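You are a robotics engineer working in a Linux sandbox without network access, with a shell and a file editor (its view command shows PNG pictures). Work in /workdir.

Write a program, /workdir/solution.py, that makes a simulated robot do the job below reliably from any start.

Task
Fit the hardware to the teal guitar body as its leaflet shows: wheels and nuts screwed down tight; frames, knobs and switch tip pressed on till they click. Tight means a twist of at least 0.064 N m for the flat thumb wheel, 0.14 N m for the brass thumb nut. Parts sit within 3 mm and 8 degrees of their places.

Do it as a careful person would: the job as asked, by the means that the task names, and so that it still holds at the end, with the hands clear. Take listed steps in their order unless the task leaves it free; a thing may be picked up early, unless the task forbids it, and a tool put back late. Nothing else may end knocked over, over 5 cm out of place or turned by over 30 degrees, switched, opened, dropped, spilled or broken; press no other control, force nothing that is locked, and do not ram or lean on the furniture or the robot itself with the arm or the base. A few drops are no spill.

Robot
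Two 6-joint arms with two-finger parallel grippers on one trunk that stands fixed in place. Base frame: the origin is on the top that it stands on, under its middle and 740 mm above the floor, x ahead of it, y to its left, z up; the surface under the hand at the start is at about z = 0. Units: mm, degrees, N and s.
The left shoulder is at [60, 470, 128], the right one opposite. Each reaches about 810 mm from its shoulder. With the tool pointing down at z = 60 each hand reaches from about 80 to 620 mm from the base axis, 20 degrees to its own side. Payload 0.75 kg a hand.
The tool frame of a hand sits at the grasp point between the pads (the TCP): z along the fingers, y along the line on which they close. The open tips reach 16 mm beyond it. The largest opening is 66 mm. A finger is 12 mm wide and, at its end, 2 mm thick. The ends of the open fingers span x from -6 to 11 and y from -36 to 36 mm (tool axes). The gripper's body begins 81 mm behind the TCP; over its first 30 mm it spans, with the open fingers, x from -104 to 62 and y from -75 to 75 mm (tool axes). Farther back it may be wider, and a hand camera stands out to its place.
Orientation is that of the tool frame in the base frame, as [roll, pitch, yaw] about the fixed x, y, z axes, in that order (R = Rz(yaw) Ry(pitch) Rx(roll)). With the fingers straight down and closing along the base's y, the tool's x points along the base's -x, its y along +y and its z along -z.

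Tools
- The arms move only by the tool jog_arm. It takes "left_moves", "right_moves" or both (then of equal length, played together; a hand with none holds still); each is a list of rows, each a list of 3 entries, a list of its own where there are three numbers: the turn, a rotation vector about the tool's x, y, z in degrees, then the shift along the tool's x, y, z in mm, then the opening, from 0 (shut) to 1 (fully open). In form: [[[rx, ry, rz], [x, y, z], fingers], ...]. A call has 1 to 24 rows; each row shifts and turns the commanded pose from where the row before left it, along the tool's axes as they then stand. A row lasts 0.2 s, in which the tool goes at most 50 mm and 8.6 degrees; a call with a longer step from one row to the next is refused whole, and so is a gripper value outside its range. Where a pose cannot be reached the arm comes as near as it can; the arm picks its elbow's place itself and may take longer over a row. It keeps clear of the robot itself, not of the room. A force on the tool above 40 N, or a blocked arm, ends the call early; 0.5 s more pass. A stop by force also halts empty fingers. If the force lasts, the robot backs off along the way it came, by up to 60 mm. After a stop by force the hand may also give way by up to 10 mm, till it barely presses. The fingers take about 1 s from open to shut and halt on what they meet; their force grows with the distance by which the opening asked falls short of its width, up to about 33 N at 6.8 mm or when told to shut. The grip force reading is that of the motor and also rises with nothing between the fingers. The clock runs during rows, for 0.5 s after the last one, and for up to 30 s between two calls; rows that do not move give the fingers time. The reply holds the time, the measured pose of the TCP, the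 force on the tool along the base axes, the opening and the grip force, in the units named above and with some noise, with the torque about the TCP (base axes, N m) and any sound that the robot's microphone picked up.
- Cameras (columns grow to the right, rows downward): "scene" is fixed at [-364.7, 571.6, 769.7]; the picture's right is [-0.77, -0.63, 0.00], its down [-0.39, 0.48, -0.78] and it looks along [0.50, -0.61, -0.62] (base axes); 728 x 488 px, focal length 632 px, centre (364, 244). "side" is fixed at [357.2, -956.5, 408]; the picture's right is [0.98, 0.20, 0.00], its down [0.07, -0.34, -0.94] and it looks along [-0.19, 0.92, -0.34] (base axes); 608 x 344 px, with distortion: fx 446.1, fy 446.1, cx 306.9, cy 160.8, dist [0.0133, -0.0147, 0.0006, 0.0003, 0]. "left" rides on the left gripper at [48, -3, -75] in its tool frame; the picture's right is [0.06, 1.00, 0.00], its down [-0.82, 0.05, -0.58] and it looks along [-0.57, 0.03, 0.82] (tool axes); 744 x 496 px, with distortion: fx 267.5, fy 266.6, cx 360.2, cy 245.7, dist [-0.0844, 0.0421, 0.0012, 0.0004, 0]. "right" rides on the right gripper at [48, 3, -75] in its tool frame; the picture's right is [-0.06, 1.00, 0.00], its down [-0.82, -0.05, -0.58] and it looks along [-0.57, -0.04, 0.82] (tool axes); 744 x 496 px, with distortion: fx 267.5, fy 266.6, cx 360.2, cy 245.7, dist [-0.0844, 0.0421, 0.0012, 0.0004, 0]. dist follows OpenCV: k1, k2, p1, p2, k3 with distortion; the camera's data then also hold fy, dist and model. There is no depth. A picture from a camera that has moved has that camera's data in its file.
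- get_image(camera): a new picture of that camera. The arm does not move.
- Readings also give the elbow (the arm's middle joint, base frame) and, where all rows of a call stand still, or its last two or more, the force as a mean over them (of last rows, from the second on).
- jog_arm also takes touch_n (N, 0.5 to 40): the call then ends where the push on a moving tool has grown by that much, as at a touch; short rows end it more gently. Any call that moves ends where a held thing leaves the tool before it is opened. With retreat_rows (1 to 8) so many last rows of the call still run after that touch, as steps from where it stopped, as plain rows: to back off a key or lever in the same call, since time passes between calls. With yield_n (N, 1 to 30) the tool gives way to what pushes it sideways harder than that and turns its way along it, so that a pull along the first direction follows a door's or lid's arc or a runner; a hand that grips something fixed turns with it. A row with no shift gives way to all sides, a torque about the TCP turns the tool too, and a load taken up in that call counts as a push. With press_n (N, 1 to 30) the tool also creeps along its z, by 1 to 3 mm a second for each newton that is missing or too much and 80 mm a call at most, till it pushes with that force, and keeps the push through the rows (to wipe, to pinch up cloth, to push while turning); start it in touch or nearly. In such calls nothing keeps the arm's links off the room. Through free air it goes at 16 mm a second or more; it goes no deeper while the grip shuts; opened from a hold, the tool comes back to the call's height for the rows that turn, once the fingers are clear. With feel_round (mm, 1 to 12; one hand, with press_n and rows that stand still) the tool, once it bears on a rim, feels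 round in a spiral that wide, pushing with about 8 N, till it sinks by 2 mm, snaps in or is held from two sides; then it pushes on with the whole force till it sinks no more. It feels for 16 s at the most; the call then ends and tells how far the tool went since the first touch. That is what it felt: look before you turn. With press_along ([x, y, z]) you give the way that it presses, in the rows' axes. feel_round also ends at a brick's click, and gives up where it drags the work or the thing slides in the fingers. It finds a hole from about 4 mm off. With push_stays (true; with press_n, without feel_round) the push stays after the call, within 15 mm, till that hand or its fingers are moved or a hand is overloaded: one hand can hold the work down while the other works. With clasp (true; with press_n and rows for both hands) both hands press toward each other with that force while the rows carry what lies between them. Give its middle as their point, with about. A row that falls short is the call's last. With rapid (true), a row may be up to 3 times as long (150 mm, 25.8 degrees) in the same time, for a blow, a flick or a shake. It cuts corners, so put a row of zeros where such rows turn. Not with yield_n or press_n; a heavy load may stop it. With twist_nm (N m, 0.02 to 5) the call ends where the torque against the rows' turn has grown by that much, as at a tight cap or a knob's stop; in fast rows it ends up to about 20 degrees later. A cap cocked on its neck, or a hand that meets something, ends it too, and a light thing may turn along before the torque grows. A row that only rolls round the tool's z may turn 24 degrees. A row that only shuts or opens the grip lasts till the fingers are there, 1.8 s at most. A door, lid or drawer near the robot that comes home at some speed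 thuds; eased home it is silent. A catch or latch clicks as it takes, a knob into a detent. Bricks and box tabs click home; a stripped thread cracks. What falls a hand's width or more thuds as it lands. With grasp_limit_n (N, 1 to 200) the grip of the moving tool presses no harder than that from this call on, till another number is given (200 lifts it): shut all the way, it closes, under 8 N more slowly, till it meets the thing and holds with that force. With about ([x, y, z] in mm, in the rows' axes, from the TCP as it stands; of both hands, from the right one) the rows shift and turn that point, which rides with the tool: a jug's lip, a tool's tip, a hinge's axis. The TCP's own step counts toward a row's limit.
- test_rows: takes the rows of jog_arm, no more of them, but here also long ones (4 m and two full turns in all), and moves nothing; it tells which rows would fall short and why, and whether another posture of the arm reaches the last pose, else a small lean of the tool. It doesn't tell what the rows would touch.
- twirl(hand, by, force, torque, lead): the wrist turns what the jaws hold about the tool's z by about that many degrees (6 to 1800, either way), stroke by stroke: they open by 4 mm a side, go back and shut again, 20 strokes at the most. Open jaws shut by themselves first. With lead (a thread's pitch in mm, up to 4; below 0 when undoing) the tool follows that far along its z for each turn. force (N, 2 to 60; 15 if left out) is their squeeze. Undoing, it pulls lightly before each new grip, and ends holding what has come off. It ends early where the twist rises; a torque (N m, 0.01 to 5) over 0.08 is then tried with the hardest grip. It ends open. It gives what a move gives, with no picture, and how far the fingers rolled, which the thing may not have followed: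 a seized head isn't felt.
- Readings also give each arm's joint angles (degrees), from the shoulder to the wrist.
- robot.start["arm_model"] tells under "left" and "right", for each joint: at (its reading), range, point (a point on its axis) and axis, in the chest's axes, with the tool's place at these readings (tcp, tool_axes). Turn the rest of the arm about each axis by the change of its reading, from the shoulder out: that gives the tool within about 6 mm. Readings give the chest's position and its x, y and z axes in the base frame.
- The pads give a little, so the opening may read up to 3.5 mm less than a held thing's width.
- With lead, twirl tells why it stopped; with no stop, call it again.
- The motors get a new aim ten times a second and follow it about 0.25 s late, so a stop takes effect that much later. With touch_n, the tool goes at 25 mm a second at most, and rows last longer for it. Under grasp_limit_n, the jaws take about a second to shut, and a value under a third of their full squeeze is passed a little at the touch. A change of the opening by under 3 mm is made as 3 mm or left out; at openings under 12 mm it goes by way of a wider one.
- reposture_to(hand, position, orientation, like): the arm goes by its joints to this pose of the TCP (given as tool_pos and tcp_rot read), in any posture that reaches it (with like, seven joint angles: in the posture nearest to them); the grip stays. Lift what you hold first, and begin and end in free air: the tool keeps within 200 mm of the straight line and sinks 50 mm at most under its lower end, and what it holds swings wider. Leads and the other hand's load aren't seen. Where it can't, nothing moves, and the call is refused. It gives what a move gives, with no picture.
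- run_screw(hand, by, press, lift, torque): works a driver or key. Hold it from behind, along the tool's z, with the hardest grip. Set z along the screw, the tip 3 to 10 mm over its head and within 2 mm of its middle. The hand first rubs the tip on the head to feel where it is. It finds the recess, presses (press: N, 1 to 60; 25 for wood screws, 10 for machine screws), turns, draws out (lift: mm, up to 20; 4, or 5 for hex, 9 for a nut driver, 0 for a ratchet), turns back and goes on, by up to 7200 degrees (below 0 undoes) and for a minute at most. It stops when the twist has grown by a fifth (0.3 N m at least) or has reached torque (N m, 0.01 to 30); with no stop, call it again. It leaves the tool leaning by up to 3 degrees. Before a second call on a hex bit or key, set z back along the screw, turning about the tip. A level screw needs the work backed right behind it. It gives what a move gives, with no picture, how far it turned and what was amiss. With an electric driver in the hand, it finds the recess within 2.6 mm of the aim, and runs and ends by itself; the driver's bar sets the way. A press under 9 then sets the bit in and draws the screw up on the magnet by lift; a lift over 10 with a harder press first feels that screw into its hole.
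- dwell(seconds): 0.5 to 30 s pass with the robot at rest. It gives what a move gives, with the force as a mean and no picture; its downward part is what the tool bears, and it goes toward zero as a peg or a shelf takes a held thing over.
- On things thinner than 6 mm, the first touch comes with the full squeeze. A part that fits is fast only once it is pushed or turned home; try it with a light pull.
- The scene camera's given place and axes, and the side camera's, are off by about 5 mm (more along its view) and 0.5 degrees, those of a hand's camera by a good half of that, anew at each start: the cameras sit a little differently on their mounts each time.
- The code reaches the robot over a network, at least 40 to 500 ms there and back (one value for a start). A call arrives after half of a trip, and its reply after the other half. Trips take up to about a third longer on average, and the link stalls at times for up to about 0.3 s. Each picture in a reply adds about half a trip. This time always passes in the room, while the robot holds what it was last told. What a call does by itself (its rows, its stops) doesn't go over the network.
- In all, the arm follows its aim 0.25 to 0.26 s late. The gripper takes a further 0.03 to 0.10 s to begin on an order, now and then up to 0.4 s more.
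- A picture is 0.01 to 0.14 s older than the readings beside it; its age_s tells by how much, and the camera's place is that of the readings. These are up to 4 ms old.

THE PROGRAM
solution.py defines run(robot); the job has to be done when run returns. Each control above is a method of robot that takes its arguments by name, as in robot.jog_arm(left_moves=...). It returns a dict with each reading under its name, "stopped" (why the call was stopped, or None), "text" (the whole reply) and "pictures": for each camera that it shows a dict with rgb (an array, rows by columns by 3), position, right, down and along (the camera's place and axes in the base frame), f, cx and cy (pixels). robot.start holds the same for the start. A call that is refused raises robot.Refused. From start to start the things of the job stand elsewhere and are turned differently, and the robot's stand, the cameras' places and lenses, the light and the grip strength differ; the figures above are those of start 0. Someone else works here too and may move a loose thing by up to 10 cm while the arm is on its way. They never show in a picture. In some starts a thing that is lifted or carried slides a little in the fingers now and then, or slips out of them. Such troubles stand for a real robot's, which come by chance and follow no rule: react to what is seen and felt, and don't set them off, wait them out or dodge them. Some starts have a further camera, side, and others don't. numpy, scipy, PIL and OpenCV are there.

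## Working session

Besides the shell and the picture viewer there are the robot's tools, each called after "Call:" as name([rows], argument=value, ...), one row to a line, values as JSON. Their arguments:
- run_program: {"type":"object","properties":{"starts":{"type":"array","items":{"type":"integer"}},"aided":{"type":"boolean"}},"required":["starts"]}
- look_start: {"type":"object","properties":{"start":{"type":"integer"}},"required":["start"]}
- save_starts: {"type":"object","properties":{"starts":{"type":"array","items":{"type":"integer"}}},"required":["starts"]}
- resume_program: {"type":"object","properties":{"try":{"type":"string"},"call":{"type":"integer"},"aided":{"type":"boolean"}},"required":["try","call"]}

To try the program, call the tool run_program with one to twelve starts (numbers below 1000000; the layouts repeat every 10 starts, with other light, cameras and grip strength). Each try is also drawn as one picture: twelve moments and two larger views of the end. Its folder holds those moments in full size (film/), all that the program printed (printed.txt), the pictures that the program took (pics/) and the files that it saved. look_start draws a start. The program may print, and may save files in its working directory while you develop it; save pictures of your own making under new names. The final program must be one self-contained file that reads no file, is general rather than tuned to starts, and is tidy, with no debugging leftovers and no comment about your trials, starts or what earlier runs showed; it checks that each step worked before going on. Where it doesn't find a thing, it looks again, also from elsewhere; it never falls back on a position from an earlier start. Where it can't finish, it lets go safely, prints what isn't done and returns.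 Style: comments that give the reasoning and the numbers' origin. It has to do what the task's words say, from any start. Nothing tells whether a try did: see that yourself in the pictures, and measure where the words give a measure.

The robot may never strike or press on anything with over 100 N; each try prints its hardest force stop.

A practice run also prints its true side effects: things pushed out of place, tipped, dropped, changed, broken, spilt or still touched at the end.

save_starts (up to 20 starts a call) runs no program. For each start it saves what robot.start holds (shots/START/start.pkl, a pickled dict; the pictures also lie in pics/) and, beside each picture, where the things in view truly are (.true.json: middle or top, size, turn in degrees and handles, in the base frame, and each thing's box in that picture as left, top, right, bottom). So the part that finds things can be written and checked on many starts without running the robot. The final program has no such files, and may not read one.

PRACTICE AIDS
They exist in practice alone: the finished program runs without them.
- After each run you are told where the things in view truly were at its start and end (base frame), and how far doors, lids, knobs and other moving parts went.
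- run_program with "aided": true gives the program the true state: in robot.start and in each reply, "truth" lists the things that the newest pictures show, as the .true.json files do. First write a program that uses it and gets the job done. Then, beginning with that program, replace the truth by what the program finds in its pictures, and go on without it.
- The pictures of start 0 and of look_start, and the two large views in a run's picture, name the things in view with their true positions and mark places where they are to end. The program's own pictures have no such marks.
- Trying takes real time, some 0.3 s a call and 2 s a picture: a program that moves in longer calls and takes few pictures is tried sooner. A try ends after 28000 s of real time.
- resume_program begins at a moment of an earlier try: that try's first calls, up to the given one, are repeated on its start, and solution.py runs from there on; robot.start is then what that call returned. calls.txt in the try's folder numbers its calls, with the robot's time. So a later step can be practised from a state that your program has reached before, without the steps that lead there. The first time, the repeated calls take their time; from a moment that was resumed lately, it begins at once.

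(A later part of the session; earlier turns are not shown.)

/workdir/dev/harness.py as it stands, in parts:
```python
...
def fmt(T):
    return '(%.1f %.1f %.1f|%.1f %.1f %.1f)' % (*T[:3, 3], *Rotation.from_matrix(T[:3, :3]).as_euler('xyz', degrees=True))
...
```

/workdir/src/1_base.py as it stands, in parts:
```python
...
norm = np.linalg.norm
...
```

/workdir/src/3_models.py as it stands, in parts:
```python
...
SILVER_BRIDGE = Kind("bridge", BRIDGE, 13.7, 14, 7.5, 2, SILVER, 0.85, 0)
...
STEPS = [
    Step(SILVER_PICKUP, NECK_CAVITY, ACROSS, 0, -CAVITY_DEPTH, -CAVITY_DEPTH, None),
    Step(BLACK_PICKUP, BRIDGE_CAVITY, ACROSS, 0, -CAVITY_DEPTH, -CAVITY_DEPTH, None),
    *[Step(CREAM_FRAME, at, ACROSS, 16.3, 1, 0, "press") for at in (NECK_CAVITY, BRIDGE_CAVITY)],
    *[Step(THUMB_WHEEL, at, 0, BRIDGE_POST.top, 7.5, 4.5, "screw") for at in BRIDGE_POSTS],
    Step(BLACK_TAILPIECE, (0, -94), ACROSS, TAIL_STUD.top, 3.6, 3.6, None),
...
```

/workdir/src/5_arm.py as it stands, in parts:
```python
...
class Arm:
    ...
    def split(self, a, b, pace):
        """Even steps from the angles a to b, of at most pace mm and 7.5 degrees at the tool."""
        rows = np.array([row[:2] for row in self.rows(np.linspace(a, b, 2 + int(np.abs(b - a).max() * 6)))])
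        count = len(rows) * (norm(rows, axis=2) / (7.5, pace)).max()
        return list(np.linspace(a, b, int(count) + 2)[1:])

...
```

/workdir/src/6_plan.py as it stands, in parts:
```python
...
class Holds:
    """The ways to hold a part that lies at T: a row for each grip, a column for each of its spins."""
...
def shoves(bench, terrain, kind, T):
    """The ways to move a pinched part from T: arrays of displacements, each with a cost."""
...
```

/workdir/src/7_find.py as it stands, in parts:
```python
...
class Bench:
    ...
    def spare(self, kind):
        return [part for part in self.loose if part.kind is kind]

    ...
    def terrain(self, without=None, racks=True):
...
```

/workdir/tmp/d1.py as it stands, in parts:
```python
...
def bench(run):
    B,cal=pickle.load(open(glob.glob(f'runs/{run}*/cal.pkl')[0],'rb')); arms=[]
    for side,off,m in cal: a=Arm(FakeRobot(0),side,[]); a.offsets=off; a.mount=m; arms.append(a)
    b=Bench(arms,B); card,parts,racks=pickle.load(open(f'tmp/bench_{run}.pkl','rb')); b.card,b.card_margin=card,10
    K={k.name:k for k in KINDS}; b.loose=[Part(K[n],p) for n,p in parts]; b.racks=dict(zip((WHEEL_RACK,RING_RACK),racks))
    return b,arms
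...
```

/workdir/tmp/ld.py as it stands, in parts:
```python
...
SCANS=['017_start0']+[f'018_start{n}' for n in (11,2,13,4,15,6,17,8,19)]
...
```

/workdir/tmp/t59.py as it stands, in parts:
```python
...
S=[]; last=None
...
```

```bash
cd /workdir && cat src/5_arm.py | sed -n 150,362p; cat tmp/t90.py
```

```text
        note('reset', self.miss(before), self.force)   #D
        self.aim = self.q

    def split(self, a, b, pace):
        """Even steps from the angles a to b, of at most pace mm and 7.5 degrees at the tool."""
        rows = np.array([row[:2] for row in self.rows(np.linspace(a, b, 2 + int(np.abs(b - a).max() * 6)))])
        count = len(rows) * (norm(rows, axis=2) / (7.5, pace)).max()
        return list(np.linspace(a, b, int(count) + 2)[1:])

    def play(self, aims, rest=1, pace=42.0):
        steps = [self.aim]
        for aim in aims:
            steps += self.split(steps[-1], aim, pace)
        steps += steps[-1:] * rest
        for first in range(0, len(steps) - 1, 24):
            piece = steps[first:first + 25]
            self.send(self.rows(piece), piece[-1])

    def follow(self, poses, touching=False, pace=42.0):
        """Go through the poses, with all joints turning evenly from one to the next.

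        A joint that turns back stands still till its aim has crossed the friction, so the
        aim is put ahead of it; only by a part for small turns, or the arm hunts to and fro.
        """
        aims, q, lead = [], self.q, self.aim - self.q
        for goal in map(self.angles, poses):
            lead = np.clip(lead + 2 * (goal - q), -FRICTION, FRICTION)
            aims.append(goal + lead)
            q = goal
        self.play(aims, pace=pace)
        if not touching:
            # In free air no joint trails by more than its friction, which corrects the record.
            resting = np.clip(self.aim - self.q, -FRICTION, FRICTION)
            self.aim = self.q + np.where(np.abs(lead) < FRICTION, resting, lead)

    def line(self, T, pace=20.0, start=None):
        start = self.tool if start is None else start
        return between(start, T, int(norm(T[:3, 3] - start[:3, 3]) / pace) + 1)

    def move(self, T, pace=20.0, touching=False):
        self.follow(self.line(T, pace), touching)

    def miss(self, T):
        """Where the fingertips are, from where they would be at T (base axes)."""
        return apply(self.tool, PAD) - apply(T, PAD)

    def ease(self, T, heights=(14, 7, 0), tolerance=(1.3, 1.3, 1.3), run_up=16):
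        """Come down to T in steps.

        A joint at rest breaks loose with a jump of 0.2 to 0.4 degrees, so nudging to and fro
        is no use.  Steps in one direction keep the joints sliding, each makes up for the
        last one's miss, and a poor landing is tried again from above.
        """
        def check(height):
            if self.miss(T)[2] > height + 3 and self.force[2] > 8:
                raise Trouble("the hand met something on its way down")

        for height in heights:
            self.move(shift(z=height) @ T)
            check(height)
        for slack in (1, 1.25, 1.5):
            if norm(self.miss(T) / tolerance) < slack:
                break
            self.follow([shift(z=run_up * h) @ T for h in (0.5, 1, 1, 0.67, 0.33, 0)])
            check(0)

    def levers(self, T):
        """How the fingertips move for a turn of each joint (one row for each)."""
        frames = np.array(self.frames(self.inverse(T)))
        return np.cross(frames[range(6), :3, JOINT_AXES], apply(T, PAD) - frames[:6, :3, 3])

    def push(self, T, force):
        """Bear straight down with this force on what holds the fingertips at about T.

        The joints are unequally soft, so a pose commanded straight below would also push
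        sideways, hard enough to slide the guitar.  Here each joint gets just its own share.
        """
        lead = -force * self.levers(T)[:, 2] / STIFFNESS
        self.play([self.angles(shift(z=SAG) @ T) + lead + np.clip(lead, -FRICTION, FRICTION)], rest=3, pace=6)

    def relax(self):
        """Aim at where the arm is, so that it neither pushes nor springs when the fingers open."""
        self.play([self.angles(shift(z=SAG) @ self.tool)], pace=10)

    def tug(self):
        """Pull up too lightly to shift the guitar; whether the hand comes free."""
        start = self.tool
        for force in (4, 7):
            self.push(start, -force)
            note('pull', force, self.miss(start), self.force)   #D
            if self.miss(start)[2] > 1.5:
                return True
            if self.force[2] < -6:
                break
        self.relax()
        return False

    def lower(self, T, depth):
        """Sink along the vertical through T, to depth below it or till the hand bears on something.

        Returns how far below T it got.
        """
        levers = self.levers(T)
        stiffness = inv(levers.T @ (levers / STIFFNESS[:, None]))
        step = np.clip(9 / norm(stiffness[:, 2]), 2.5, 7)   # makes about 9 N if it is blocked
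        sunk = -self.miss(T)[2]
        while sunk < depth:
            before = sunk
            # Friction can swallow a step or a push, so they grow till the reading shows that the
            # hand bears.  Only then is it a push, which in free air would swing the hand aside.
            for steps in (1, 1.7, 2.4):
                self.move(shift(z=-before - steps * step) @ T, touching=True)
                if -self.miss(T)[2] > before + step / 2 or self.force[2] > 5:
                    break
            for force in (7, 10, 13):
                if -self.miss(T)[2] > before + step / 2 or (force > 7 and self.force[2] > 6.5):
                    break
                self.push(self.tool, force)
            sunk = -self.miss(T)[2]
            note('    lower %.1f' % step, self.miss(T), self.force)   #D
            if sunk < before + 1.2 or norm(self.miss(T)[:2]) > 4:   # it rests, or it slides off something
                break
            if sunk > 2:
                T = shift(*self.miss(T)[:2]) @ T
        return sunk

    def feel(self):
        """Rub a held part round on the rim that it rests on, so that it finds the hole."""
        self.send(self.rows([self.aim] * 11), self.aim, press_n=5, feel_round=3,
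                  press_along=list(-self.tool[2, :3]))
        if not self.stopped:    # a search that runs out leaves the command a centimetre off
            self.reset()

    def roll(self, angle, x, **options):
        """Turn about the line along the fingers that lies at this tool x; False if stopped."""
        count = int(abs(angle) * max(1 / (24 * DEG), abs(x) / 1.8)) + 1   # a quick roll may shift 2 mm a row
        rows = [[[0, 0, step / DEG], [0, 0, 0], self.opening / FULL_OPENING]
                for step in [angle / count] * count + [0]]
        aim = self.inverse(self.forward(self.aim) @ shift(x) @ turn(2, angle) @ shift(-x))
        self.send(rows, aim, about=[x, 0, 0], **options)
        return not self.stopped

    def set_fingers(self, opening):
        self.opening = float(np.clip(opening, 0, FULL_OPENING))
        self.play([], rest=2 + int(abs(self.opening - self.width) / 12))

    def allows(self, T):
        """Whether the arm can come down to T, and a little farther, without meeting the robot itself."""
        over = shift(z=30) @ T
        way = [self.aim, *np.linspace(self.angles(shift(z=20) @ self.tool), self.angles(over), 12),
               self.angles(shift(z=-5) @ T)]
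        try:
            text = self.robot.test_rows(**{self.side + "_moves": self.rows(way)})["text"]
        except self.robot.Refused:
            return False
        # The first rows only tell how close to the robot the hand is now.
        short = re.findall(r"\d+", text.split("(")[0])
        return "robot's" not in text or max(map(int, short), default=len(way)) < 4

    def snap(self):
        return self.robot.get_image(camera=self.side)["pictures"][self.side]

    def look(self):
        picture = Picture(self.snap())
        picture.arm, picture.q = self, self.inverse(picture.told @ inv(self.told_mount))
        self.locate(picture)
        picture.mask_fingers(self.mount, self.width)
        return picture

    def locate(self, picture):
        picture.tool = self.forward(picture.q + self.offsets)
        picture.camera = picture.tool @ self.mount


class Survey:
    """The body's pose and both arms' joint offsets, from all pictures of the body so far."""

    # Doubts before any picture: the body lies level on its mat; the readings are some degrees off.
    BODY_DOUBT = [100, 100, 1.0, 0.05 * DEG, 0.05 * DEG, 1]
    OFFSET_DOUBT = [1.5 * DEG] * 6
    # What constant offsets leave unexplained in a picture's pose.
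    SCATTER = np.diag(np.square([0.3] * 3 + [0.1 * DEG] * 3))

    def __init__(self, arms, body):
        self.arms, self.body, self.sights = arms, body, []

    def add(self, arm, picture, found):
        """Take in a fit of the body, made with the body as its pivot."""
        weight = inv(inv(found.information + 1e-6 * np.eye(6)) + self.SCATTER)
        self.sights.append((arm, picture.q, arm.mount @ inv(picture.camera) @ found.pose, weight))
        for _ in range(2):
            self.improve()

    def improve(self):
        level = standing(*self.body[:2, 3], BODY_HEIGHT, heading(self.body))
        normal = np.diag(1 / np.r_[self.BODY_DOUBT, self.OFFSET_DOUBT * len(self.arms)] ** 2)
        gradient = normal @ np.concatenate([to_vector(inv(level) @ self.body)]
                                           + [arm.offsets for arm in self.arms])
        to_body = inv(self.body)
        for arm, q, seen, weight in self.sights:
            frames = to_body @ np.array(arm.frames(q + arm.offsets))
            axes, first = frames[range(6), :3, JOINT_AXES], 6 + 6 * self.arms.index(arm)
            J = np.zeros((6, len(normal)))
            J[:, :6] = -np.eye(6)
            J[:, first:first + 6] = np.c_[np.cross(frames[:6, :3, 3], axes), axes].T
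            normal += J.T @ weight @ J
            gradient += J.T @ weight @ to_vector(frames[6] @ seen)
        step = -np.linalg.solve(normal, gradient).reshape(-1, 6)
        self.body = self.body @ from_vector(step[0])
        for arm, change in zip(self.arms, step[1:]):
            arm.offsets = arm.offsets + change
import re,glob,pickle,numpy as np
from scipy.spatial.transform import Rotation
np.set_printoptions(precision=1,suppress=True,linewidth=200)
for d in sorted(glob.glob('/workdir/runs/02[6-9]*')+glob.glob('/workdir/runs/032*')):
    L=open(d+'/notes.txt').read().split('\n'); on=False
    log={e[0]:e for e in pickle.load(open(d+'/log.pkl','rb'))}
    out=[]; side='left'
    for l in L:
        m=re.match(r'\[(\d+)\] +(.*)',l)
        if not m: continue
        n,t=int(m[1]),m[2]
        if t.startswith('====='): on=t.split()[1]=='12'
        if not on: continue
        if t.startswith('plan'): side=t.split()[3]
        vec=lambda t:np.array(re.search(r'\[([^\]]*)\]',t)[1].split(),float)
        if t.startswith(('hover','felt','lowered')):
            while 'tcp_rot' not in ' '.join(log[n][3].keys()): n-=1
            R=Rotation.from_euler('xyz',log[n][3][side+'_tcp_rot'],degrees=True).as_matrix()
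            y=R[:,1].copy(); y[2]=0; y/=np.linalg.norm(y); x=np.cross(y,[0,0,-1])
            v=vec(t); s='%s(%.1f %.1f %.1f)'%(t[0],v@x,v@y,v[2])
            if t[0]=='h': s='\n    '+side[0]+' tilt %3.0f '%np.degrees(np.arcsin(R[:,2]@x))+s
            out.append(s)
        if t.startswith('TROUBLE') and out: out.append('!')
    print(d[-12:],' '.join(out))
```

```bash
cd /workdir && python3 tmp/t90.py 2>&1 | tail -70 | cut -c1-220
```

```text
    l tilt  15 h(0.3 -0.1 2.4) l(0.6 -0.1 -6.5)
/027_start75 
    l tilt  -1 h(-0.4 -0.5 3.6) l(-0.0 -0.5 -9.5)
/027_start82 
    l tilt  16 h(-0.1 0.4 1.4) l(-0.6 -0.3 -10.9)
/027_start89 
    l tilt  14 h(0.6 0.7 1.5) l(0.2 -0.1 -10.8)
/027_start90 
    l tilt  16 h(0.2 0.2 3.4) f(0.2 0.9 -5.5) l(-0.1 0.9 -11.4)
/027_start91 
    l tilt  17 h(0.7 0.3 3.6) f(0.1 2.0 -6.5) l(-0.2 1.6 -11.9)
/027_start93 
    l tilt  18 h(-0.3 0.2 4.6) f(-0.8 -5.6 1.3) l(-0.8 -5.6 1.3) ! 
    l tilt  18 h(0.5 0.3 1.2) f(1.3 -1.9 -4.8) l(1.2 -2.1 -9.9)
/027_start94 
    l tilt  20 h(0.5 0.7 2.7) l(-0.4 -1.0 -10.9)
/027_start96 
    l tilt   2 h(-0.1 0.2 2.5) l(0.6 0.6 -10.7)
028_start100 
    l tilt  16 h(-1.0 -0.4 5.3) f(1.9 -0.3 -7.0) l(1.6 -1.0 -11.8)
028_start101 
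    l tilt  -6 h(-0.1 -0.6 2.6) l(-0.7 0.3 -3.8) ! 
    l tilt  -6 h(0.3 -0.5 2.7) f(-1.3 0.8 -9.3) l(-1.1 1.0 -9.6)
028_start102 
    l tilt  16 h(-0.1 -0.3 3.2) l(-0.3 -0.4 -10.9)
028_start103 
    l tilt  17 h(0.3 -0.7 2.8) l(1.9 -0.4 -9.9)
028_start104 
    l tilt  12 h(0.0 0.0 3.9) f(0.5 -1.3 -8.1) l(-0.2 -1.9 -12.4)
028_start105 
    l tilt   1 h(0.7 -0.1 3.9) l(0.1 -0.1 -8.3)
028_start107 
028_start108 
    l tilt  14 h(-1.0 -0.1 3.3) f(0.9 0.4 -6.7) l(0.8 -0.1 -7.1)
029_start107 
    l tilt   8 h(0.0 0.9 3.3) l(-0.2 1.7 -12.0)
029_start110 
    l tilt  16 h(-0.4 -0.6 2.4) f(-1.1 -5.0 -0.1) l(-1.1 -5.0 -0.1) ! 
    l tilt  16 h(-0.8 -0.2 3.7) f(-1.1 3.9 -0.2) l(-1.1 4.1 -0.5) ! 
    l tilt  15 h(-0.3 -0.2 4.5) f(-2.5 -6.9 -3.8) l(-2.5 -6.9 -3.8) ! ! 
    l tilt  -2 h(0.0 -0.6 5.8) l(0.7 0.1 -10.8)
029_start111 
    l tilt  13 h(-0.6 -1.2 2.3) f(1.1 10.8 -6.3) l(1.1 10.8 -6.3) ! 
    l tilt  17 h(-0.1 0.3 4.6) f(-1.1 -0.5 -5.6) l(-1.2 -0.8 -11.2)
029_start112 
    l tilt  16 h(-0.5 -1.3 5.7) l(-0.9 0.4 -10.8)
029_start113 
    l tilt  18 h(1.3 3.9 6.2) f(1.5 -0.7 -4.8) l(1.8 -1.2 -10.1)
029_start117 
    l tilt  10 h(0.6 -0.5 0.3) l(-0.7 0.5 -11.7)
029_start123 
    l tilt  17 h(0.1 0.4 5.7) f(1.4 1.7 -4.5) l(1.4 1.4 -10.1)
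029_start127 
    l tilt   8 h(0.1 -0.2 1.3) f(3.8 -5.7 -5.0) l(3.8 -5.7 -5.0) ! 
    l tilt   8 h(-0.7 0.5 3.2) f(0.1 1.5 -7.3) l(-0.0 1.2 -11.3)
032_start140 
    l tilt  16 h(0.4 0.8 2.6) f(-1.4 -0.3 -7.2) l(-1.5 -0.6 -8.1)
032_start141 
    l tilt  17 h(-0.3 -0.0 0.9) f(1.3 1.2 -5.9) l(1.0 1.2 -6.9)
032_start142 
032_start143 
    l tilt  17 h(-1.2 -0.0 4.2) l(-0.1 0.7 -10.7)
032_start144 
    l tilt  19 h(0.3 -0.7 3.8) f(-0.2 -0.2 -6.8) l(-0.2 -0.1 -11.4)
032_start145 
    l tilt  15 h(0.4 0.2 4.7) l(0.5 0.3 -11.2)
032_start146 
    l tilt   1 h(-0.8 0.0 3.9) l(0.4 0.3 -7.3)
032_start147 
    l tilt   8 h(-1.4 2.4 4.4) l(-0.9 -0.4 -8.0)
```

```bash
cd /workdir && cat > tmp/t96.py <<'E'
import re,glob,collections
C=collections.Counter(); ex=collections.defaultdict(list)
for d in sorted(glob.glob('/workdir/runs/02[5-9]*')+glob.glob('/workdir/runs/03[0-46]*')):
    try: L=open(d+'/notes.txt').read().split('\n')
    except: continue
    step=None; seq=''
    def flush():
        if step in (2,3,12,13,14,15,16):
            k={2:'frame',3:'frame',12:'tip'}.get(step,'knob'); s=re.sub('p+','p',seq)
            C[k,s]+=1; ex[k,s].append(d[-12:]+':%d'%step)
    for l in L:
        m=re.match(r'\[(\d+)\] +(.*)',l)
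        if not m: continue
        t=m[2]
        if t.startswith('====='): flush(); step=int(t.split()[1]); seq=''
        if t.startswith('lowered'): seq+='L'
        if t.startswith('push'): seq+='p'
        if t.startswith('regrip'): seq+='R'
        if t.startswith('TROUBLE'): seq+=' !'+t[8:36]
    flush()
for k in sorted(C): print(k,C[k],ex[k][:3] if C[k]<6 else '')
E
python3 tmp/t96.py; cat tmp/t81.out
```

```text
('frame', ' !droped') 31 
('frame', ' !it has turned in the fingers') 6 
('frame', ' !it is nowhere to be seen') 5 ['031_start136:3', '031_start136:3', '036_start175:3']
('frame', ' !it lies where no hand can ta') 3 ['/025_start75:3', '/025_start75:3', '/025_start75:3']
('frame', ' !stoped in row 15 (left hand') 1 ['036_start170:3']
('frame', ' !stoped in row 5 (left hand)') 1 ['036_start171:2']
('frame', ' !stoped in row 6 (left hand)') 1 ['036_start175:3']
('frame', ' !stoped in row 7 (left hand)') 1 ['031_start136:2']
('frame', ' !stoped in row 9 (left hand)') 1 ['031_start136:2']
('frame', ' !the grip does not suit the p') 5 ['036_start170:2', '036_start171:2', '036_start171:3']
('frame', ' !the hand met something on it') 27 
('frame', 'L !it did not go onto its place') 3 ['028_start105:3', '031_start137:3', '036_start171:3']
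('frame', 'Lp') 114 
('frame', 'LpRp') 11 
('frame', 'LpRp !it did not click') 5 ['/026_start64:3', '/026_start80:3', '/026_start83:3']
('frame', 'LpRpRp') 1 ['/025_start71:3']
('knob', ' !droped') 60 
('knob', ' !it could not be got into a h') 1 ['036_start170:16']
('knob', ' !it has turned in the fingers') 2 ['036_start178:13', '036_start178:13']
('knob', ' !it is not between the finger') 2 ['030_start133:16', '036_start174:16']
('knob', ' !it is nowhere to be seen') 9 
('knob', ' !it lies where no hand can ta') 4 ['036_start172:14', '036_start172:14', '036_start172:16']
('knob', ' !the arm cannot get there') 1 ['030_start135:14']
('knob', ' !the grip does not suit the p') 11 
('knob', ' !the guitar is not where it w') 6 
('knob', ' !the hand met something on it') 1 ['036_start174:16']
('knob', 'L') 17 
('knob', 'L !it did not go onto its place') 34 
('knob', 'Lp') 230 
('knob', 'LpRp') 6 
('knob', 'LpRp !it did not click') 4 ['036_start177:16', '036_start177:16', '036_start177:16']
('tip', ' !droped') 24 
('tip', ' !it could not be got into a h') 1 ['/026_start80:12']
('tip', ' !it has turned in the fingers') 4 ['030_start134:12', '030_start134:12', '031_start136:12']
('tip', ' !it is not between the finger') 10 
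('tip', ' !it is nowhere to be seen') 3 ['030_start130:12', '036_start171:12', '036_start179:12']
('tip', ' !it lies where no hand can ta') 8 
('tip', ' !stoped in row 2 (right hand') 1 ['036_start174:12']
('tip', ' !stoped in row 3 (right hand') 1 ['032_start145:12']
('tip', ' !the arm cannot get there') 2 ['/025_start73:12', '/026_start89:12']
('tip', ' !the grip does not suit the p') 4 ['/025_start71:12', '/025_start73:12', '029_start110:12']
('tip', ' !the guitar is not where it w') 1 ['030_start136:12']
('tip', ' !the hand met something on it') 6 
('tip', 'L') 41 
('tip', 'L !it did not go onto its place') 17 
('tip', 'Lp') 13 
('tip', 'Lp !it has slid off its place') 2 ['031_start136:12', '031_start137:12']
('tip', 'LpR !it is not between the finger') 1 ['030_start134:12']
('tip', 'LpRp') 3 ['/025_start64:12', '/025_start71:12', '/025_start72:12']
```

```bash
cd /workdir && cat tmp/fails.py | head -30; cat dev/resume.py; grep -n "" runs/037_start185/calls.txt | sed -n 1000,1075p | cut -c1-260
```

```text
import sys,re,glob
for f in sorted(glob.glob(f'/workdir/runs/{sys.argv[1]}_start*/notes.txt')):
    L=open(f).read().split('\n'); steps={}; cur=None
    for l in L:
        m=re.match(r'\[(\d+)\] ===== (\d+) ',l)
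        if m: cur=int(m[2])
        if cur is not None: steps.setdefault(cur,[]).append(l)
    print(f.split('/')[-2])
    for i,ls in steps.items():
        failed=any('FAILED' in l for l in ls); tr=[re.sub(r'.*TROUBLE ','',l)[:22] for l in ls if 'TROUBLE' in l]
        seeks=[l for l in ls if '] seek ' in l]
        if failed or len(tr)>2 or len(seeks)>3:
            d=[l for l in ls if 'DROP' in l]
            print('  ',i,'FAIL' if failed else 'ok  ',re.sub(r'DROP \(([-\d.]+) ([-\d.]+) ([-\d.]+)\|.*?\)',lambda m:'(%.0f,%.0f,%.0f)'%tuple(map(float,m.groups())),d[0]).replace('.0','') if d else '', '|seeks',len(seeks),'|',';'.join(tr[1:]))
# goes on from a resumed moment: clock -> (steps done, lost point, last step to do)
TABLE = {267: (2, (339, 27, 85), 3), 1618: (12, (390, 180, 10), 12), 1449: (12, None, 12)}
def main(robot):
    k, lost, last = TABLE[min(TABLE, key=lambda t: abs(t - robot.start['clock']))]
    job = Job(robot); plain = spot_body_roughly
    globals()['spot_body_roughly'] = lambda picture, start, others=(): plain(picture, start, [(s.kind.shape, start @ standing(*s.at, s.seat, s.yaw)) for s in STEPS[:k]])
    try:
        job.persist(job.survey, 3); job.bench.done = STEPS[:k]
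        pictures = job.scan(); keep_search(job.bench, STEPS[k].kind, pictures, False); job.bench.find_parts(pictures)
        if lost is not None:
            job.lost = np.array(lost, float); job.bench.loose = [p for p in job.bench.loose if norm(p.pose[:2, 3] - lost[:2]) > 60]
        for step in STEPS[k:last + 1]: job.persist(lambda: job.mount(step), 8)
        job.persist(job.withdraw, 3)
    finally:
        if job.bench: pickle.dump((job.bench.body, [(a.side, a.offsets, a.mount) for a in job.arms]), open('cal.pkl', 'wb'))
run = dev(main)
1000:1000 1357.1 s jog_arm
1001:1001 1358.2 s jog_arm
1002:1002 1359.3 s jog_arm
1003:1003 1360.4 s jog_arm
1004:1004 1362.0 s jog_arm
1005:1005 1363.5 s jog_arm
1006:1006 1364.8 s jog_arm
1007:1007 1366.7 s jog_arm
1008:1008 1369.5 s test_rows
1009:1009 1374.0 s jog_arm
1010:1010 1377.9 s jog_arm
1011:1011 1378.1 s get_image
1012:1012 1378.6 s test_rows
1013:1013 1379.6 s jog_arm
1014:1014 1379.8 s get_image
1015:1015 1380.2 s test_rows
1016:1016 1381.2 s jog_arm
1017:1017 1382.3 s jog_arm
1018:1018 1383.4 s jog_arm
1019:1019 1385.3 s jog_arm
1020:1020 1387.0 s jog_arm
1021:1021 1387.2 s get_image
1022:1022 1390.8 s jog_arm
1023:1023 1391.0 s get_image
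1024:1024 1392.2 s jog_arm
1025:1025 1393.3 s jog_arm
1026:1026 1394.4 s jog_arm
1027:1027 1395.5 s jog_arm
1028:1028 1396.5 s jog_arm
1029:1029 1398.2 s jog_arm
1030:1030 1399.3 s jog_arm
1031:1031 1400.7 s jog_arm
1032:1032 1402.0 s jog_arm
1033:1033 1403.3 s jog_arm
1034:1034 1405.2 s jog_arm
1035:1035 1408.0 s test_rows
1036:1036 1412.5 s jog_arm
1037:1037 1412.7 s get_image
1038:1038 1413.2 s test_rows
1039:1039 1414.5 s jog_arm
1040:1040 1414.6 s get_image
1041:1041 1415.0 s test_rows
1042:1042 1416.0 s jog_arm
1043:1043 1417.1 s jog_arm
1044:1044 1418.4 s jog_arm
1045:1045 1420.5 s jog_arm
1046:1046 1422.6 s jog_arm
1047:1047 1424.4 s jog_arm
1048:1048 1426.1 s jog_arm
1049:1049 1426.3 s get_image
1050:1050 1432.0 s jog_arm
1051:1051 1432.1 s get_image
1052:1052 1433.4 s jog_arm
1053:1053 1434.4 s jog_arm
1054:1054 1435.5 s jog_arm
1055:1055 1436.6 s jog_arm
1056:1056 1437.7 s jog_arm
1057:1057 1438.8 s jog_arm
1058:1058 1440.5 s jog_arm
1059:1059 1441.8 s jog_arm
1060:1060 1443.0 s jog_arm
1061:1061 1444.9 s jog_arm
1062:1062 1445.1 s test_rows
1063:1063 1449.2 s jog_arm
1064:1064 1449.4 s get_image
1065:1065 1449.7 s test_rows
1066:1066 1450.8 s jog_arm
1067:1067 1450.9 s get_image
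1068:1068 1451.3 s test_rows
1069:1069 1452.4 s jog_arm
1070:1070 1453.5 s jog_arm
1071:1071 1454.6 s jog_arm
1072:1072 1456.6 s jog_arm
1073:1073 1458.3 s jog_arm
1074:1074 1460.0 s jog_arm
1075:1075 1463.1 s jog_arm
```

```bash
cd /workdir && cat > tmp/t97.py <<'E'
import re,glob,collections
for d in sorted(glob.glob('/workdir/runs/02[3-9]*')+glob.glob('/workdir/runs/032*')):
    try: L=open(d+'/notes.txt').read().split('\n')
    except: continue
    step=None; out=[]; last=''
    for l in L:
        m=re.match(r'\[(\d+)\] +(.*)',l)
        if not m: continue
        t=m[2]
        if t.startswith('====='): step=int(t.split()[1])
        if t.startswith('TROUBLE') and ('drop' in t or 'between the' in t): out.append('%d[%s]%s<%s'%(step,m[1],t[8:14],last[:8]))
        if not t.startswith(('TROUBLE','=====')): last=t
    if out: print(d[-12:],' '.join(out))
E
python3 tmp/t97.py; cat tmp/t81.out; sed -n 1,150p src/5_arm.py | sed -n 100,150p
```

```text
/023_start41 9[737]it is <again [  9[748]it is <again [  9[759]it is <again [- 9[771]it is <again [- 9[782]it is <again [  9[793]it is <again [0 9[806]it is <again [- 9[817]it is <again [- 9[828]it is <again [- 9[839]it is <again [- 9[850]it is <again [- 9[861]it is <again [- 9[872]it is <again [ 
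/026_start75 12[1281]it is <at grip  12[1463]it is <at grip  12[1494]it is <at grip  12[1524]it is <at grip 
/026_start80 12[1043]it is <at grip 
/026_start82 12[898]it is <at grip  12[927]it is <<  heard 12[1023]it is <at grip  12[1052]it is <at grip 
028_start103 12[845]it is <at grip 
    def reaches(self, T, margin=1 * DEG):
        q = self.angles(T)
        return np.all((q > JOINT_RANGES[0] + margin) & (q < JOINT_RANGES[1] - margin), axis=-1)

    @property
    def tool(self):
        return self.forward(self.q + self.offsets)

    def take_readings(self, reply):
        read = {key[len(self.side) + 1:]: value for key, value in reply.items()
                if key.startswith(self.side + "_")}
        rotation = Rotation.from_euler("xyz", read["tcp_rot"], degrees=True).as_matrix()
        self.q = self.inverse(pose(rotation, read["tool_pos"]))
        self.width = read["width"]
        self.force = np.array(read.get("mean force", read["force"]))
        self.twist = -np.dot(read["moment"], rotation[:, 2])
        self.stopped = reply["stopped"]
        self.sounds += [str(reply["heard"])] if reply.get("heard") else []

    def rows(self, aims):
        """Rows that take the commanded pose from the first of these angles through the others."""
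        poses = [self.forward(aim) for aim in aims]
        steps = [to_vector(inv(A) @ B) for A, B in zip(poses, poses[1:])]
        return [[list(s[3:] / DEG), list(s[:3]), self.opening / FULL_OPENING] for s in steps]

    def send(self, rows, aim, **options):
        """One call, which ends at aim unless it is stopped; a stop that was not asked for raises."""
        try:
            reply = self.robot.jog_arm(**{self.side + "_moves": rows}, **options)
        except self.robot.Refused as refusal:
            raise Trouble(f"a move was refused ({refusal})") from None
        self.take_readings(reply)
        self.aim = self.q if self.stopped else aim
        if self.stopped and (set(options) <= {"about"} or "left the tool" in self.stopped):
            raise Trouble(self.stopped.split(";")[0])
        if "out of reach" in reply["text"]:
            self.reset()
            raise NoWay("the arm cannot get there")

    def reset(self):
        """Command the pose that the arm has, when it is no longer known what is commanded."""
        T = self.forward(self.q)
        orientation = Rotation.from_matrix(T[:3, :3]).as_euler("xyz", degrees=True)
        before = self.tool   #D
        try:
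            self.take_readings(self.robot.reposture_to(
                hand=self.side, position=list(T[:3, 3]), orientation=list(orientation),
                like=list(np.insert(self.q / DEG, 2, 0))))
        except self.robot.Refused:
            self.send(self.rows([self.aim] * 9), self.aim, yield_n=1)
        note('reset', self.miss(before), self.force)   #D
```

```bash
cd /workdir && cat > tmp/t98.py <<'E'
import re,glob,collections,numpy as np
np.set_printoptions(precision=1,suppress=True,linewidth=200)
D=collections.defaultdict(list)
for d in sorted(glob.glob('/workdir/runs/02[5-9]*')+glob.glob('/workdir/runs/032*')):
    try: L=open(d+'/notes.txt').read().split('\n')
    except: continue
    step=None; first=False
    for l in L:
        m=re.match(r'\[(\d+)\] +(.*)',l)
        if not m: continue
        t=m[2]
        if t.startswith('====='): step=' '.join(t.split()[2:4]).replace(' held','').replace(' placed','')
        if t.startswith('shut'): first=True
        if t.startswith('in hand') and first:
            first=False; v=np.array(re.findall(r'-?\d+\.?\d*',t)[:6],float); D[step].append((d[-12:],m[1],v,t))
for k,a in D.items():
    V=np.array([x[2] for x in a]); print(k,len(a),'mean',V.mean(0),'sd',V.std(0))
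    for x in a:
        if np.linalg.norm(x[2][:3]-np.median(V[:,:3],0))>3.5 or np.abs(x[2][3:]).max()>7: print('    ',x[0],x[1],x[3][:90])
E
python3 tmp/t98.py; cat tmp/t81.out
```

```text
silver pickup 48 mean [ 0.5  0.  -0.8  0.   0.7  0. ] sd [0.7 0.  1.5 0.3 1.1 0.2]
     028_start105 146 in hand (0.98 0.03 7.07|-0.21 1.15 0.01) 0.84 274 w 37.3
     029_start111 147 in hand (-0.83 -0.00 2.39|0.22 2.76 0.06) 0.9 276 w 37.2
black pickup 45 mean [-0.   0.   0.6 -0.1 -0.1 -0. ] sd [0.9 0.  1.1 0.2 0.5 0.2]
     028_start104 179 in hand (-2.08 -0.02 3.66|0.01 0.12 -0.37) 0.75 251 w 37.3
     029_start111 188 in hand (-2.55 -0.00 3.13|-0.23 1.46 0.18) 0.71 252 w 37.2
     032_start140 179 in hand (-0.61 0.04 4.25|0.13 0.56 -0.15) 0.9 254 w 37.4
pickup frame 95 mean [ 0.  -0.   0.   0.   0.2  0. ] sd [0.7 0.1 1.3 0.3 0.4 0.1]
     /025_start73 245 in hand (-2.67 0.02 3.36|-0.32 -0.10 -0.05) 0.88 333 w 46.0
     /025_start76 220 in hand (-1.09 0.10 5.38|0.57 -0.15 0.14) 0.73 332 w 45.8
     /025_start76 254 in hand (2.89 -0.03 5.41|0.13 0.10 -0.08) 0.7 260 w 45.8
     /027_start90 222 in hand (0.37 0.04 4.21|-0.22 0.77 0.07) 0.75 333 w 45.9
     028_start103 231 in hand (-0.29 -0.06 4.98|0.09 0.41 0.01) 0.79 335 w 45.8
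     028_start108 248 in hand (0.42 0.01 3.31|0.23 0.46 0.01) 0.84 333 w 45.7
thumb wheel 89 mean [ 0.  -0.   0.3 -0.1  0.1  0. ] sd [0.7 0.  1.1 0.1 2.3 0. ]
     /026_start64 390 in hand (-5.89 -0.23 9.14|0.23 -21.10 0.16) 0.96 46 w 16.8
tailpiece 44 mean [-0.1 -0.  -0.6  0.   0.7  0.2] sd [0.3 0.  0.8 0.1 0.7 0.2]
     028_start105 466 in hand (0.16 -0.01 3.05|-0.04 0.18 0.16) 0.92 120 w 18.1
bridge 44 mean [ 0.1 -0.1  0.  -0.  -1.   0.1] sd [0.3 0.1 0.6 0.1 1.3 0.2]
thumb nut 124 mean [-0.1 -0.   0.5 -0.1  0.1  0. ] sd [0.5 0.  0.8 0.1 2.2 0. ]
     /026_start81 507 in hand (-1.39 -0.08 2.00|-0.01 -8.24 0.01) 0.95 42 w 17.7
     028_start104 630 in hand (1.43 0.04 7.07|-0.13 1.75 0.01) 0.9 50 w 16.8
     029_start107 644 in hand (-0.56 -0.03 -0.57|0.00 -7.34 0.01) 0.76 41 w 17.7
     029_start127 644 in hand (-1.44 -0.03 1.48|-0.00 -7.69 0.00) 1.0 41 w 17.6
     032_start140 814 in hand (-1.42 -0.13 2.49|0.01 8.54 -0.04) 0.95 43 w 17.9
     032_start140 931 in hand (-0.33 -0.11 0.76|-0.04 8.54 -0.03) 0.93 43 w 17.9
switch ring 44 mean [-0.3 -0.   0.4  0.1 -0.4  0. ] sd [1.6 0.1 0.8 0.2 1.2 0. ]
     029_start112 784 in hand (-9.63 -0.11 3.42|0.03 -7.28 0.14) 0.62 60 w 31.4
pickguard 44 mean [ 0.2  0.4 -0.3 -0.2  0.2  0.3] sd [0.9 0.1 0.3 0.1 0.4 0.6]
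switch tip 151 mean [ 0.  -0.  -0.1 -0.  -0.4 -0. ] sd [0.6 0.1 0.9 0.1 1.8 0.1]
     /026_start64 915 in hand (2.71 -0.16 -4.71|-0.21 -2.43 -0.05) 0.92 24 w 11.0
     /026_start89 1495 in hand (2.53 -0.10 -4.43|-0.06 -2.44 -0.03) 0.91 23 w 11.1
     /027_start90 904 in hand (-0.61 -0.01 -0.67|0.11 -7.30 0.04) 0.85 27 w 11.2
     028_start101 976 in hand (-2.12 -0.01 3.64|0.01 -14.67 -0.01) 0.92 12 w 11.4
     028_start104 816 in hand (1.89 0.14 3.53|-0.19 1.76 0.12) 0.86 21 w 11.2
black knob 100 mean [ 0.  -0.   0.3  0.   0.  -0. ] sd [0.4 0.1 0.7 0.1 1.2 0. ]
     /027_start82 1001 in hand (-2.47 -0.08 2.42|-0.02 -10.42 0.02) 0.94 65 w 23.5
gold knob 93 mean [ 0.1 -0.   0.2  0.1  0.1  0. ] sd [0.6 0.1 1.2 0.1 1.5 0. ]
     028_start108 1008 in hand (0.17 -0.00 -3.60|0.08 -9.11 0.09) 0.85 72 w 23.0
     032_start140 1591 in hand (-2.39 -0.12 5.29|-0.01 -10.06 0.02) 0.89 64 w 23.3
```

```bash
cd /workdir && cat dev/fall.py; cat tmp/t81.out; ps aux | grep t81 | head -3; cat tmp/sub.py; cat tmp/t81.py
```

```text
# recovery test: every step's part is let fall once, at a random moment of its carry
def main(robot):
    job = Job(robot); dropped = set(); go = job.go; now = [None]
    rng = np.random.default_rng(int(abs(robot.start['right_tool_pos'][0]) * 10 + abs(robot.start['left_force'][0]) * 1000))
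    def going(arm, T):
        i = STEPS.index(now[0]) if now[0] else None
        if not job.held or i in dropped or i not in WHICH: return go(arm, T)
        dropped.add(i)
        def play(aims, rest=1, pace=42.0):
            del arm.play
            steps = [arm.aim]
            for aim in aims: steps += arm.split(steps[-1], aim, pace)
            k = int(rng.uniform(0.35, 1.0) * len(steps)); steps = steps[:max(k, 4)]
            if len(steps) > 25: arm.send(arm.rows(steps[:-24]), steps[-25]); steps = steps[-25:]
            rows = arm.rows(steps)
            for r in rows[-2:]: r[2] = min((job.span + 10) / 66, 1)
            arm.opening = min(job.span + 10, 66)
            arm.send(rows, steps[-1]); arm.set_fingers(0); arm.look()
            note('DROP', fmt(arm.tool @ DOWN), truth_of(now[0].kind, arm.tool))
            raise Trouble('dropped')
        arm.play = play
        return go(arm, T)
    job.go = going
    try:
        job.persist(job.survey, 3)
        job.persist(lambda: job.bench.find_parts(job.scan()), 3)
        for step in STEPS[:max(WHICH) + 1]:
            now[0] = step
            try: job.persist(lambda: job.mount(step), 6)
            except Trouble as t:
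                note('FAILED', t); print('failed', STEPS.index(step), t)
                now[0] = None; job.persist(job.withdraw, 3)
                job.bench.done.append(step); job.placed, job.thread, job.lost = False, None, None
                if STOP: break
        job.persist(job.withdraw, 3)
    finally:
        if job.bench: pickle.dump((job.bench.body, [(a.side, a.offsets, a.mount) for a in job.arms]), open('cal.pkl', 'wb'))
WHICH = range(17); STOP = False
run = dev(main)
start0: SPpl2 BPpl2 PFel1 PFel3 TWlr1 TWlr1 Ter2 Ber0 TNtr0 TNtr1 SRgl0 Pdl0 STpr20>[515,-411L]r17>[450,-360]r6>[150,0]l2 BKbr0 BKbr1 GKbr0 GKbr1 11s
start11: SPpl0 BPpl2 PFel1 PFel4 TWlr1 TWlr1 Ter0 Be SHOVE[139,-21]r4>[159,39] SHOVE[159,39]l2>[159,79] SHOVE[159,79]l1>[159,119] SHOVE[159,119]l1>[159,159] SHOVE[159,159]l0>[159,199] SHOVE[159,199]l0>[159,239] TNtr4>[510,-420]r0 TNtr5>[510,-420]r0 SRgl0 Pdl0 STpr17>[270,-420]r6>[150,60]l1 BKbr0 BKbr0 GKbr0 GKbr5>[510,-420]r0 33s
start2: SPpl0 BPpl2 PFel1 PFer8>[270,-420]r1 TWlr1 TWlr1 Ter0 Ber3 TNtr0 TNtr1 SRgl1 Pdl0 STpr18>[510,-420]r6>[150,0]l2 BKbr0 BKbr1 GKbr0 GKbr0 7s
start13: SPpl0 BPpl3 PFel1 PFel3 TWlr1 TWlr1 Ter0 Ber5 TNtr1 TNtr1 SRgl0 Pdl0 STp SHOVE[319,-393]r1>[279,-393L]r20>[515,-411L]r17>[270,-420]r6>[150,0]l2 BKbr8>[510,-420]r0 BKbr8>[510,-420]r0 GKbr0 GKbr1 25s
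start4: SPpl0 BPpl2 PFel1 PFel3 TWlr1 TWlr1 Ter0 Ber0 TNtr0 TNtr1 SRgl0 Pdl0 STpr17>[330,-360]r6>[150,-60]l2 BKbr0 BKbr1 GKbr0 GKbr3 7s
start15: SPpl0 BPpl2 PFel1 PFel3 TWlr1 TWlr1 Ter0 Be SHOVE[130,-141]r2>[150,-201]r0 TNtr4 TNtr6>[510,-360]r0 SRgl0 Pdl0 STpr21>[160,-0L]l16>[400,240L]l11>[270,300]l0 BKbr0 BKbr0 GKbr0 GKbr0 18s
start6: SPpl0 BPpl4 PFel3 PFer11>[510,-360]r1 TWlr1 TWlr1 Ter0 Be SHOVE[89,-129]r6>[129,-189]r1 TNtr0 TNtr4>[510,-360]r0 SRgl0 Pdl0 STpMISSING BKbr0 BKbr7>[330,-300]r0 GKbr0 GKbr0 14s
start17: SPpl0 BPp SHOVE[27,145]l9>[127,245]l2 PFel1 PFel3 TWlr1 TWlr1 Ter0 Ber0 TNtr0 TNtr5>[510,-360]r0 SRgl1 Pdl0 STpr20>[505,-411L]r17>[330,-420]r6>[150,60]l1 BKbr0 BKbr1 GKbr0 GKbr1 17s
start8: SPpl9>[450,240]l0 BPp SHOVE[98,298]l2>[138,278]l2 PFel1 PFel3 TWlr1 TWlr1 Ter0 Ber1 TNtr0 TNtr1 SRgl0 Pdl0 STpr29>[510,-430L]r17>[450,-360]r6>[150,0]l1 BKbr0 BKbr2 GKbr1 GKbr9>[450,-360]r0 18s
start19: SPp SHOVE[61,273]l3>[121,273]l0 BPpl4 PFel1 PFel3 TWlr1 TWlr1 Ter1 Ber0 TNtr0 TNtr0 SRgl2 Pdl0 STp SHOVE[98,-369]r5>[158,-329L]r17>[450,-360]r5>[150,0]l1 BKbr0 BKbr0 GKbr0 GKbr0 8s

real	1m23.538s
user	2m28.427s
sys	0m1.907s
agent     9495  0.0  0.0   4320  2664 ?        S    11:34   0:00 grep t81
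import os; os.chdir('/workdir')
def sub(p,*pairs):
    s=open(p).read()
    for a,b in zip(pairs[::2],pairs[1::2]):
        if isinstance(a,tuple):
            i=s.index(a[0]); j=s.index(a[1],i) if a[1] else len(s); s=s[:i]+b+s[j:]
        else:
            assert a in s,a; s=s.replace(a,b)
    open(p,'w').write(s)
exec(open('tmp/d1.py').read().split("if __name__")[0])
def one(run):
    cv2.setNumThreads(1); b,arms=bench(run); s=run[4:]+':'; t=time.time()
    for step in STEPS:
        s+=' '+''.join(w[0] for w in step.kind.name.split()).upper()[:2]+step.kind.name[-1]
        if not b.spare(step.kind): s+='MISSING'; b.done.append(step); continue
        for k in range(6):
            way,part=min(((plan(arms,b,p,step),p) for p in b.loose if p.kind is step.kind),key=lambda o:o[0].cost)
            if not np.isfinite(way.cost):
                way=plan_shove(arms,b,part)
                if way is None: s+=' STUCK'+fmt(part.pose); break
                s+=' SHOVE[%.0f,%.0f]'%tuple(part.pose[:2,3])
            s+=f'{way.arm.side[0]}{way.cost:.0f}'
            if way.purpose=='fit': break
            s+='>[%.0f,%.0f%s]'%(*way.goal[:2,3],'L' if lean(way.goal)>1 else ''); part.pose=way.goal
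        b.loose.remove(part); b.done.append(step)
    return s+f' {time.time()-t:.0f}s'
if __name__=='__main__':
    from multiprocessing import Pool
    print('\n'.join(Pool(2).map(one,SCANS)))
```

```bash
cd /workdir && cat tmp/d1.py | head -30; cat tmp/ld.py | head -12; diff old/src_ctx16/6_plan.py src/6_plan.py; grep -h "plan bridge" runs/032_start141/notes.txt runs/029_start111/notes.txt runs/027_start91/notes.txt | cut -c1-200
```

```text
exec(open('tmp/ld.py').read())
Arm.allows=lambda s,T:True
def bench(run):
    B,cal=pickle.load(open(glob.glob(f'runs/{run}*/cal.pkl')[0],'rb')); arms=[]
    for side,off,m in cal: a=Arm(FakeRobot(0),side,[]); a.offsets=off; a.mount=m; arms.append(a)
    b=Bench(arms,B); card,parts,racks=pickle.load(open(f'tmp/bench_{run}.pkl','rb')); b.card,b.card_margin=card,10
    K={k.name:k for k in KINDS}; b.loose=[Part(K[n],p) for n,p in parts]; b.racks=dict(zip((WHEEL_RACK,RING_RACK),racks))
    return b,arms
if __name__=='__main__':
  for run in SCANS:
    b,arms=bench(run); print(run[4:], ' '.join(''.join(w[0] for w in p.kind.name.split()).upper()+'(%.0f,%.0f,%.0f|%.0f)'%(*p.pose[:3,3],heading(p.pose)/DEG) for p in b.loose), 'racks',*[fmt(T) for T in b.racks.values()])
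  b,arms=bench('018_start4'); tip=[p for p in b.loose if p.kind is SWITCH_TIP][0]; print(fmt(tip.pose))
  tip.pose=pose(Rotation.from_euler('xyz',[90,0,-45.2],degrees=True).as_matrix(),(362.8,-413.7,12.2))
  h=holds(arms[0],b.terrain(without=tip),SWITCH_TIP,tip.pose); print(np.isfinite(h.cost).sum(), h.cost.min())
  b.loose.append(Part(THUMB_NUT,pose(Rotation.from_euler('xyz',[-90,-15,-78.5],degrees=True).as_matrix(),(328.2,-411.5,9.3))))
  h=holds(arms[0],b.terrain(without=tip),SWITCH_TIP,tip.pose); print(np.isfinite(h.cost).sum(), h.cost.min())
import pickle,glob,sys,time,os
os.chdir('/workdir')
for f in sorted(glob.glob('src/[0-9]*.py')): exec(compile(open(f).read(),f,'exec'))
exec(open('dev/harness.py').read())
class FakeRobot:
    def __init__(s,n=0): s.start=pickle.load(open(f'shots/{n}/start.pkl','rb'))
def log(run): return pickle.load(open(glob.glob(f'runs/{run}*/log.pkl')[0],'rb'))
def kept(run): return pickle.load(open(glob.glob(f'runs/{run}*/kept.pkl')[0],'rb'))
def picof(k):
    p=Picture(k['data'],k['camera']);f=k['free'];p.free=(255*(f if f.ndim==2 else np.unpackbits(f).reshape(p.free.shape))).astype(np.uint8);p.tool=k['tool'];p.q=k['q'];return p
def mont(ims, cols, name='tmp/a.png'):
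    h=max(i.shape[0] for i in ims); ww=max(i.shape[1] for i in ims)
195c195
< def free_spots(terrain, kind):
---
> def free_spots(bench, terrain, kind):
203c203
<     return [T for T in spots if not terrain.at(terrain.wide, apply(T, rims)).any()]
---
>     return [T for T in spots if bench.bare(terrain, apply(T, rims))]
240c240
<             stops = stops or [each(spot) for spot in free_spots(terrain, kind)]
---
>             stops = stops or [each(spot) for spot in free_spots(bench, terrain, kind)]
289c289
<             if not terrain.at(terrain.wide, apply(move @ T, 1.3 * rims)).any():
---
>             if bench.bare(terrain, apply(move @ T, 1.3 * rims)):
[473] plan bridge right 4.1 (138.8 -23.1 -0.6|0.1 -0.0 168.5) tool (139.4 -25.5 20.6|0.0 -25.0 105.5) shove (178.8 -3.1 -0.6|0.1 -0.0 168.5)
[505] plan bridge right 0.8 (178.8 -2.7 -0.2|-0.1 -0.0 15.7) tool (180.2 -7.6 18.8|0.1 9.9 -74.3) fit 
[484] plan bridge right 4.1 (137.9 -22.2 -0.1|0.0 -0.1 168.5) tool (138.5 -24.6 20.6|0.0 -25.0 105.5) shove (177.9 -2.2 -0.1|0.0 -0.1 168.5)
[514] plan bridge right 0.9 (169.1 -4.1 -0.4|-0.0 0.1 16.5) tool (170.6 -8.9 18.7|-0.1 10.0 -73.5) fit 
[470] plan bridge right 4.1 (137.8 -21.1 -0.4|0.1 -0.0 168.4) tool (138.5 -23.5 20.6|0.0 -25.0 105.4) shove (177.8 -1.1 -0.4|0.1 -0.0 168.4)
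[500] plan bridge right 0.7 (179.0 -1.0 0.0|-0.1 -0.0 14.7) tool (180.0 -4.9 19.4|0.0 4.9 -75.3) fit 
```

```bash
cd /workdir && cat > tmp/t99.py <<'E'
exec(open('tmp/d1.py').read().split("if __name__")[0])
b,arms=bench([r for r in SCANS if r.endswith('start11')][0]); print(fmt(b.body))
b.done=STEPS[:7]; b.loose=[p for p in b.loose if p.kind not in [s.kind for s in STEPS[:7]]]
part=b.spare(SILVER_BRIDGE)[0]; kind=part.kind; terrain=b.terrain(without=part); start=part.pose
print(fmt(start)); S=[]
for way,price in shoves(b,terrain,kind,start):
    ease=min(Holds(arm,terrain,kind,way[-1]@start).cost.min() for arm in arms)
    S.append((min(ease,70-(way[-1]@start)[0,3]/10)+price,ease,price,(way[-1]@start)[:2,3].round()))
for s in sorted(S,key=lambda s:s[1]+s[2]%100)[:12]: print(s)
print()
for s in sorted(S,key=lambda s:s[0])[:8]: print(s)
E
python3 tmp/t99.py; for r in runs/035_start16* runs/037_start18*; do echo $r $(wc -l < $r/calls.txt); done
```

```text
(345.7 -56.4 41.3|-0.0 -0.0 0.7)
(139.5 -21.1 -0.4|-0.0 0.1 168.3)
(np.float64(102.32385111926072), np.float32(1.4294239), np.float64(100.89442719099992), array([179.,  -1.]))
(np.float64(102.34040255098643), np.float32(1.2090317), np.float64(101.13137084989847), array([179.,  19.]))
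(np.float64(102.75450516597317), np.float32(1.4895941), np.float64(101.26491106406735), array([199.,  -1.]))
(np.float64(102.78358545061097), np.float32(0.99473107), np.float64(101.78885438199983), array([179.,  59.]))
(np.float64(102.8421998500824), np.float32(2.0421999), np.float64(100.8), array([179., -21.]))
(np.float64(102.84464949482762), np.float32(1.402429), np.float64(101.44222051018559), array([179.,  39.]))
(np.float64(102.92501331960902), np.float32(0.7709474), np.float64(102.1540659228538), array([179.,  79.]))
(np.float64(2.960913785853851), np.float32(1.6960027), np.float64(1.2649110640673518), array([159.,  39.]))
(np.float64(102.98548914702508), np.float32(0.45566702), np.float64(102.5298221281347), array([179.,  99.]))
(np.float64(3.061004845423761), np.float32(1.4117626), np.float64(1.6492422502470643), array([159.,  59.]))
(np.float64(3.0699054109858777), np.float32(2.1754782), np.float64(0.894427190999916), array([159.,  19.]))
(np.float64(3.19924239558604), np.float32(1.1596346), np.float64(2.039607805437114), array([159.,  79.]))

(np.float64(2.960913785853851), np.float32(1.6960027), np.float64(1.2649110640673518), array([159.,  39.]))
(np.float64(3.061004845423761), np.float32(1.4117626), np.float64(1.6492422502470643), array([159.,  59.]))
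(np.float64(3.0699054109858777), np.float32(2.1754782), np.float64(0.894427190999916), array([159.,  19.]))
(np.float64(3.19924239558604), np.float32(1.1596346), np.float64(2.039607805437114), array([159.,  79.]))
(np.float64(3.3851276242141672), np.float32(0.9520226), np.float64(2.433105012119288), array([159.,  99.]))
(np.float64(3.5510480887964833), np.float32(0.72262096), np.float64(2.8284271247461903), array([159., 119.]))
(np.float64(3.565638987345758), np.float32(1.9163967), np.float64(1.6492422502470643), array([ 159., -101.]))
(np.float64(3.741806191629436), np.float32(1.7021984), np.float64(2.039607805437114), array([ 159., -121.]))
runs/035_start160 1064
runs/035_start161 1172
runs/035_start162 1063
runs/035_start163 1096
runs/035_start164 970
runs/035_start165 1286
runs/035_start166 1092
runs/035_start167 1274
runs/037_start180 701
runs/037_start181 1253
runs/037_start182 1150
runs/037_start183 1126
runs/037_start184 1103
runs/037_start185 2371
runs/037_start186 1254
runs/037_start187 1149
```

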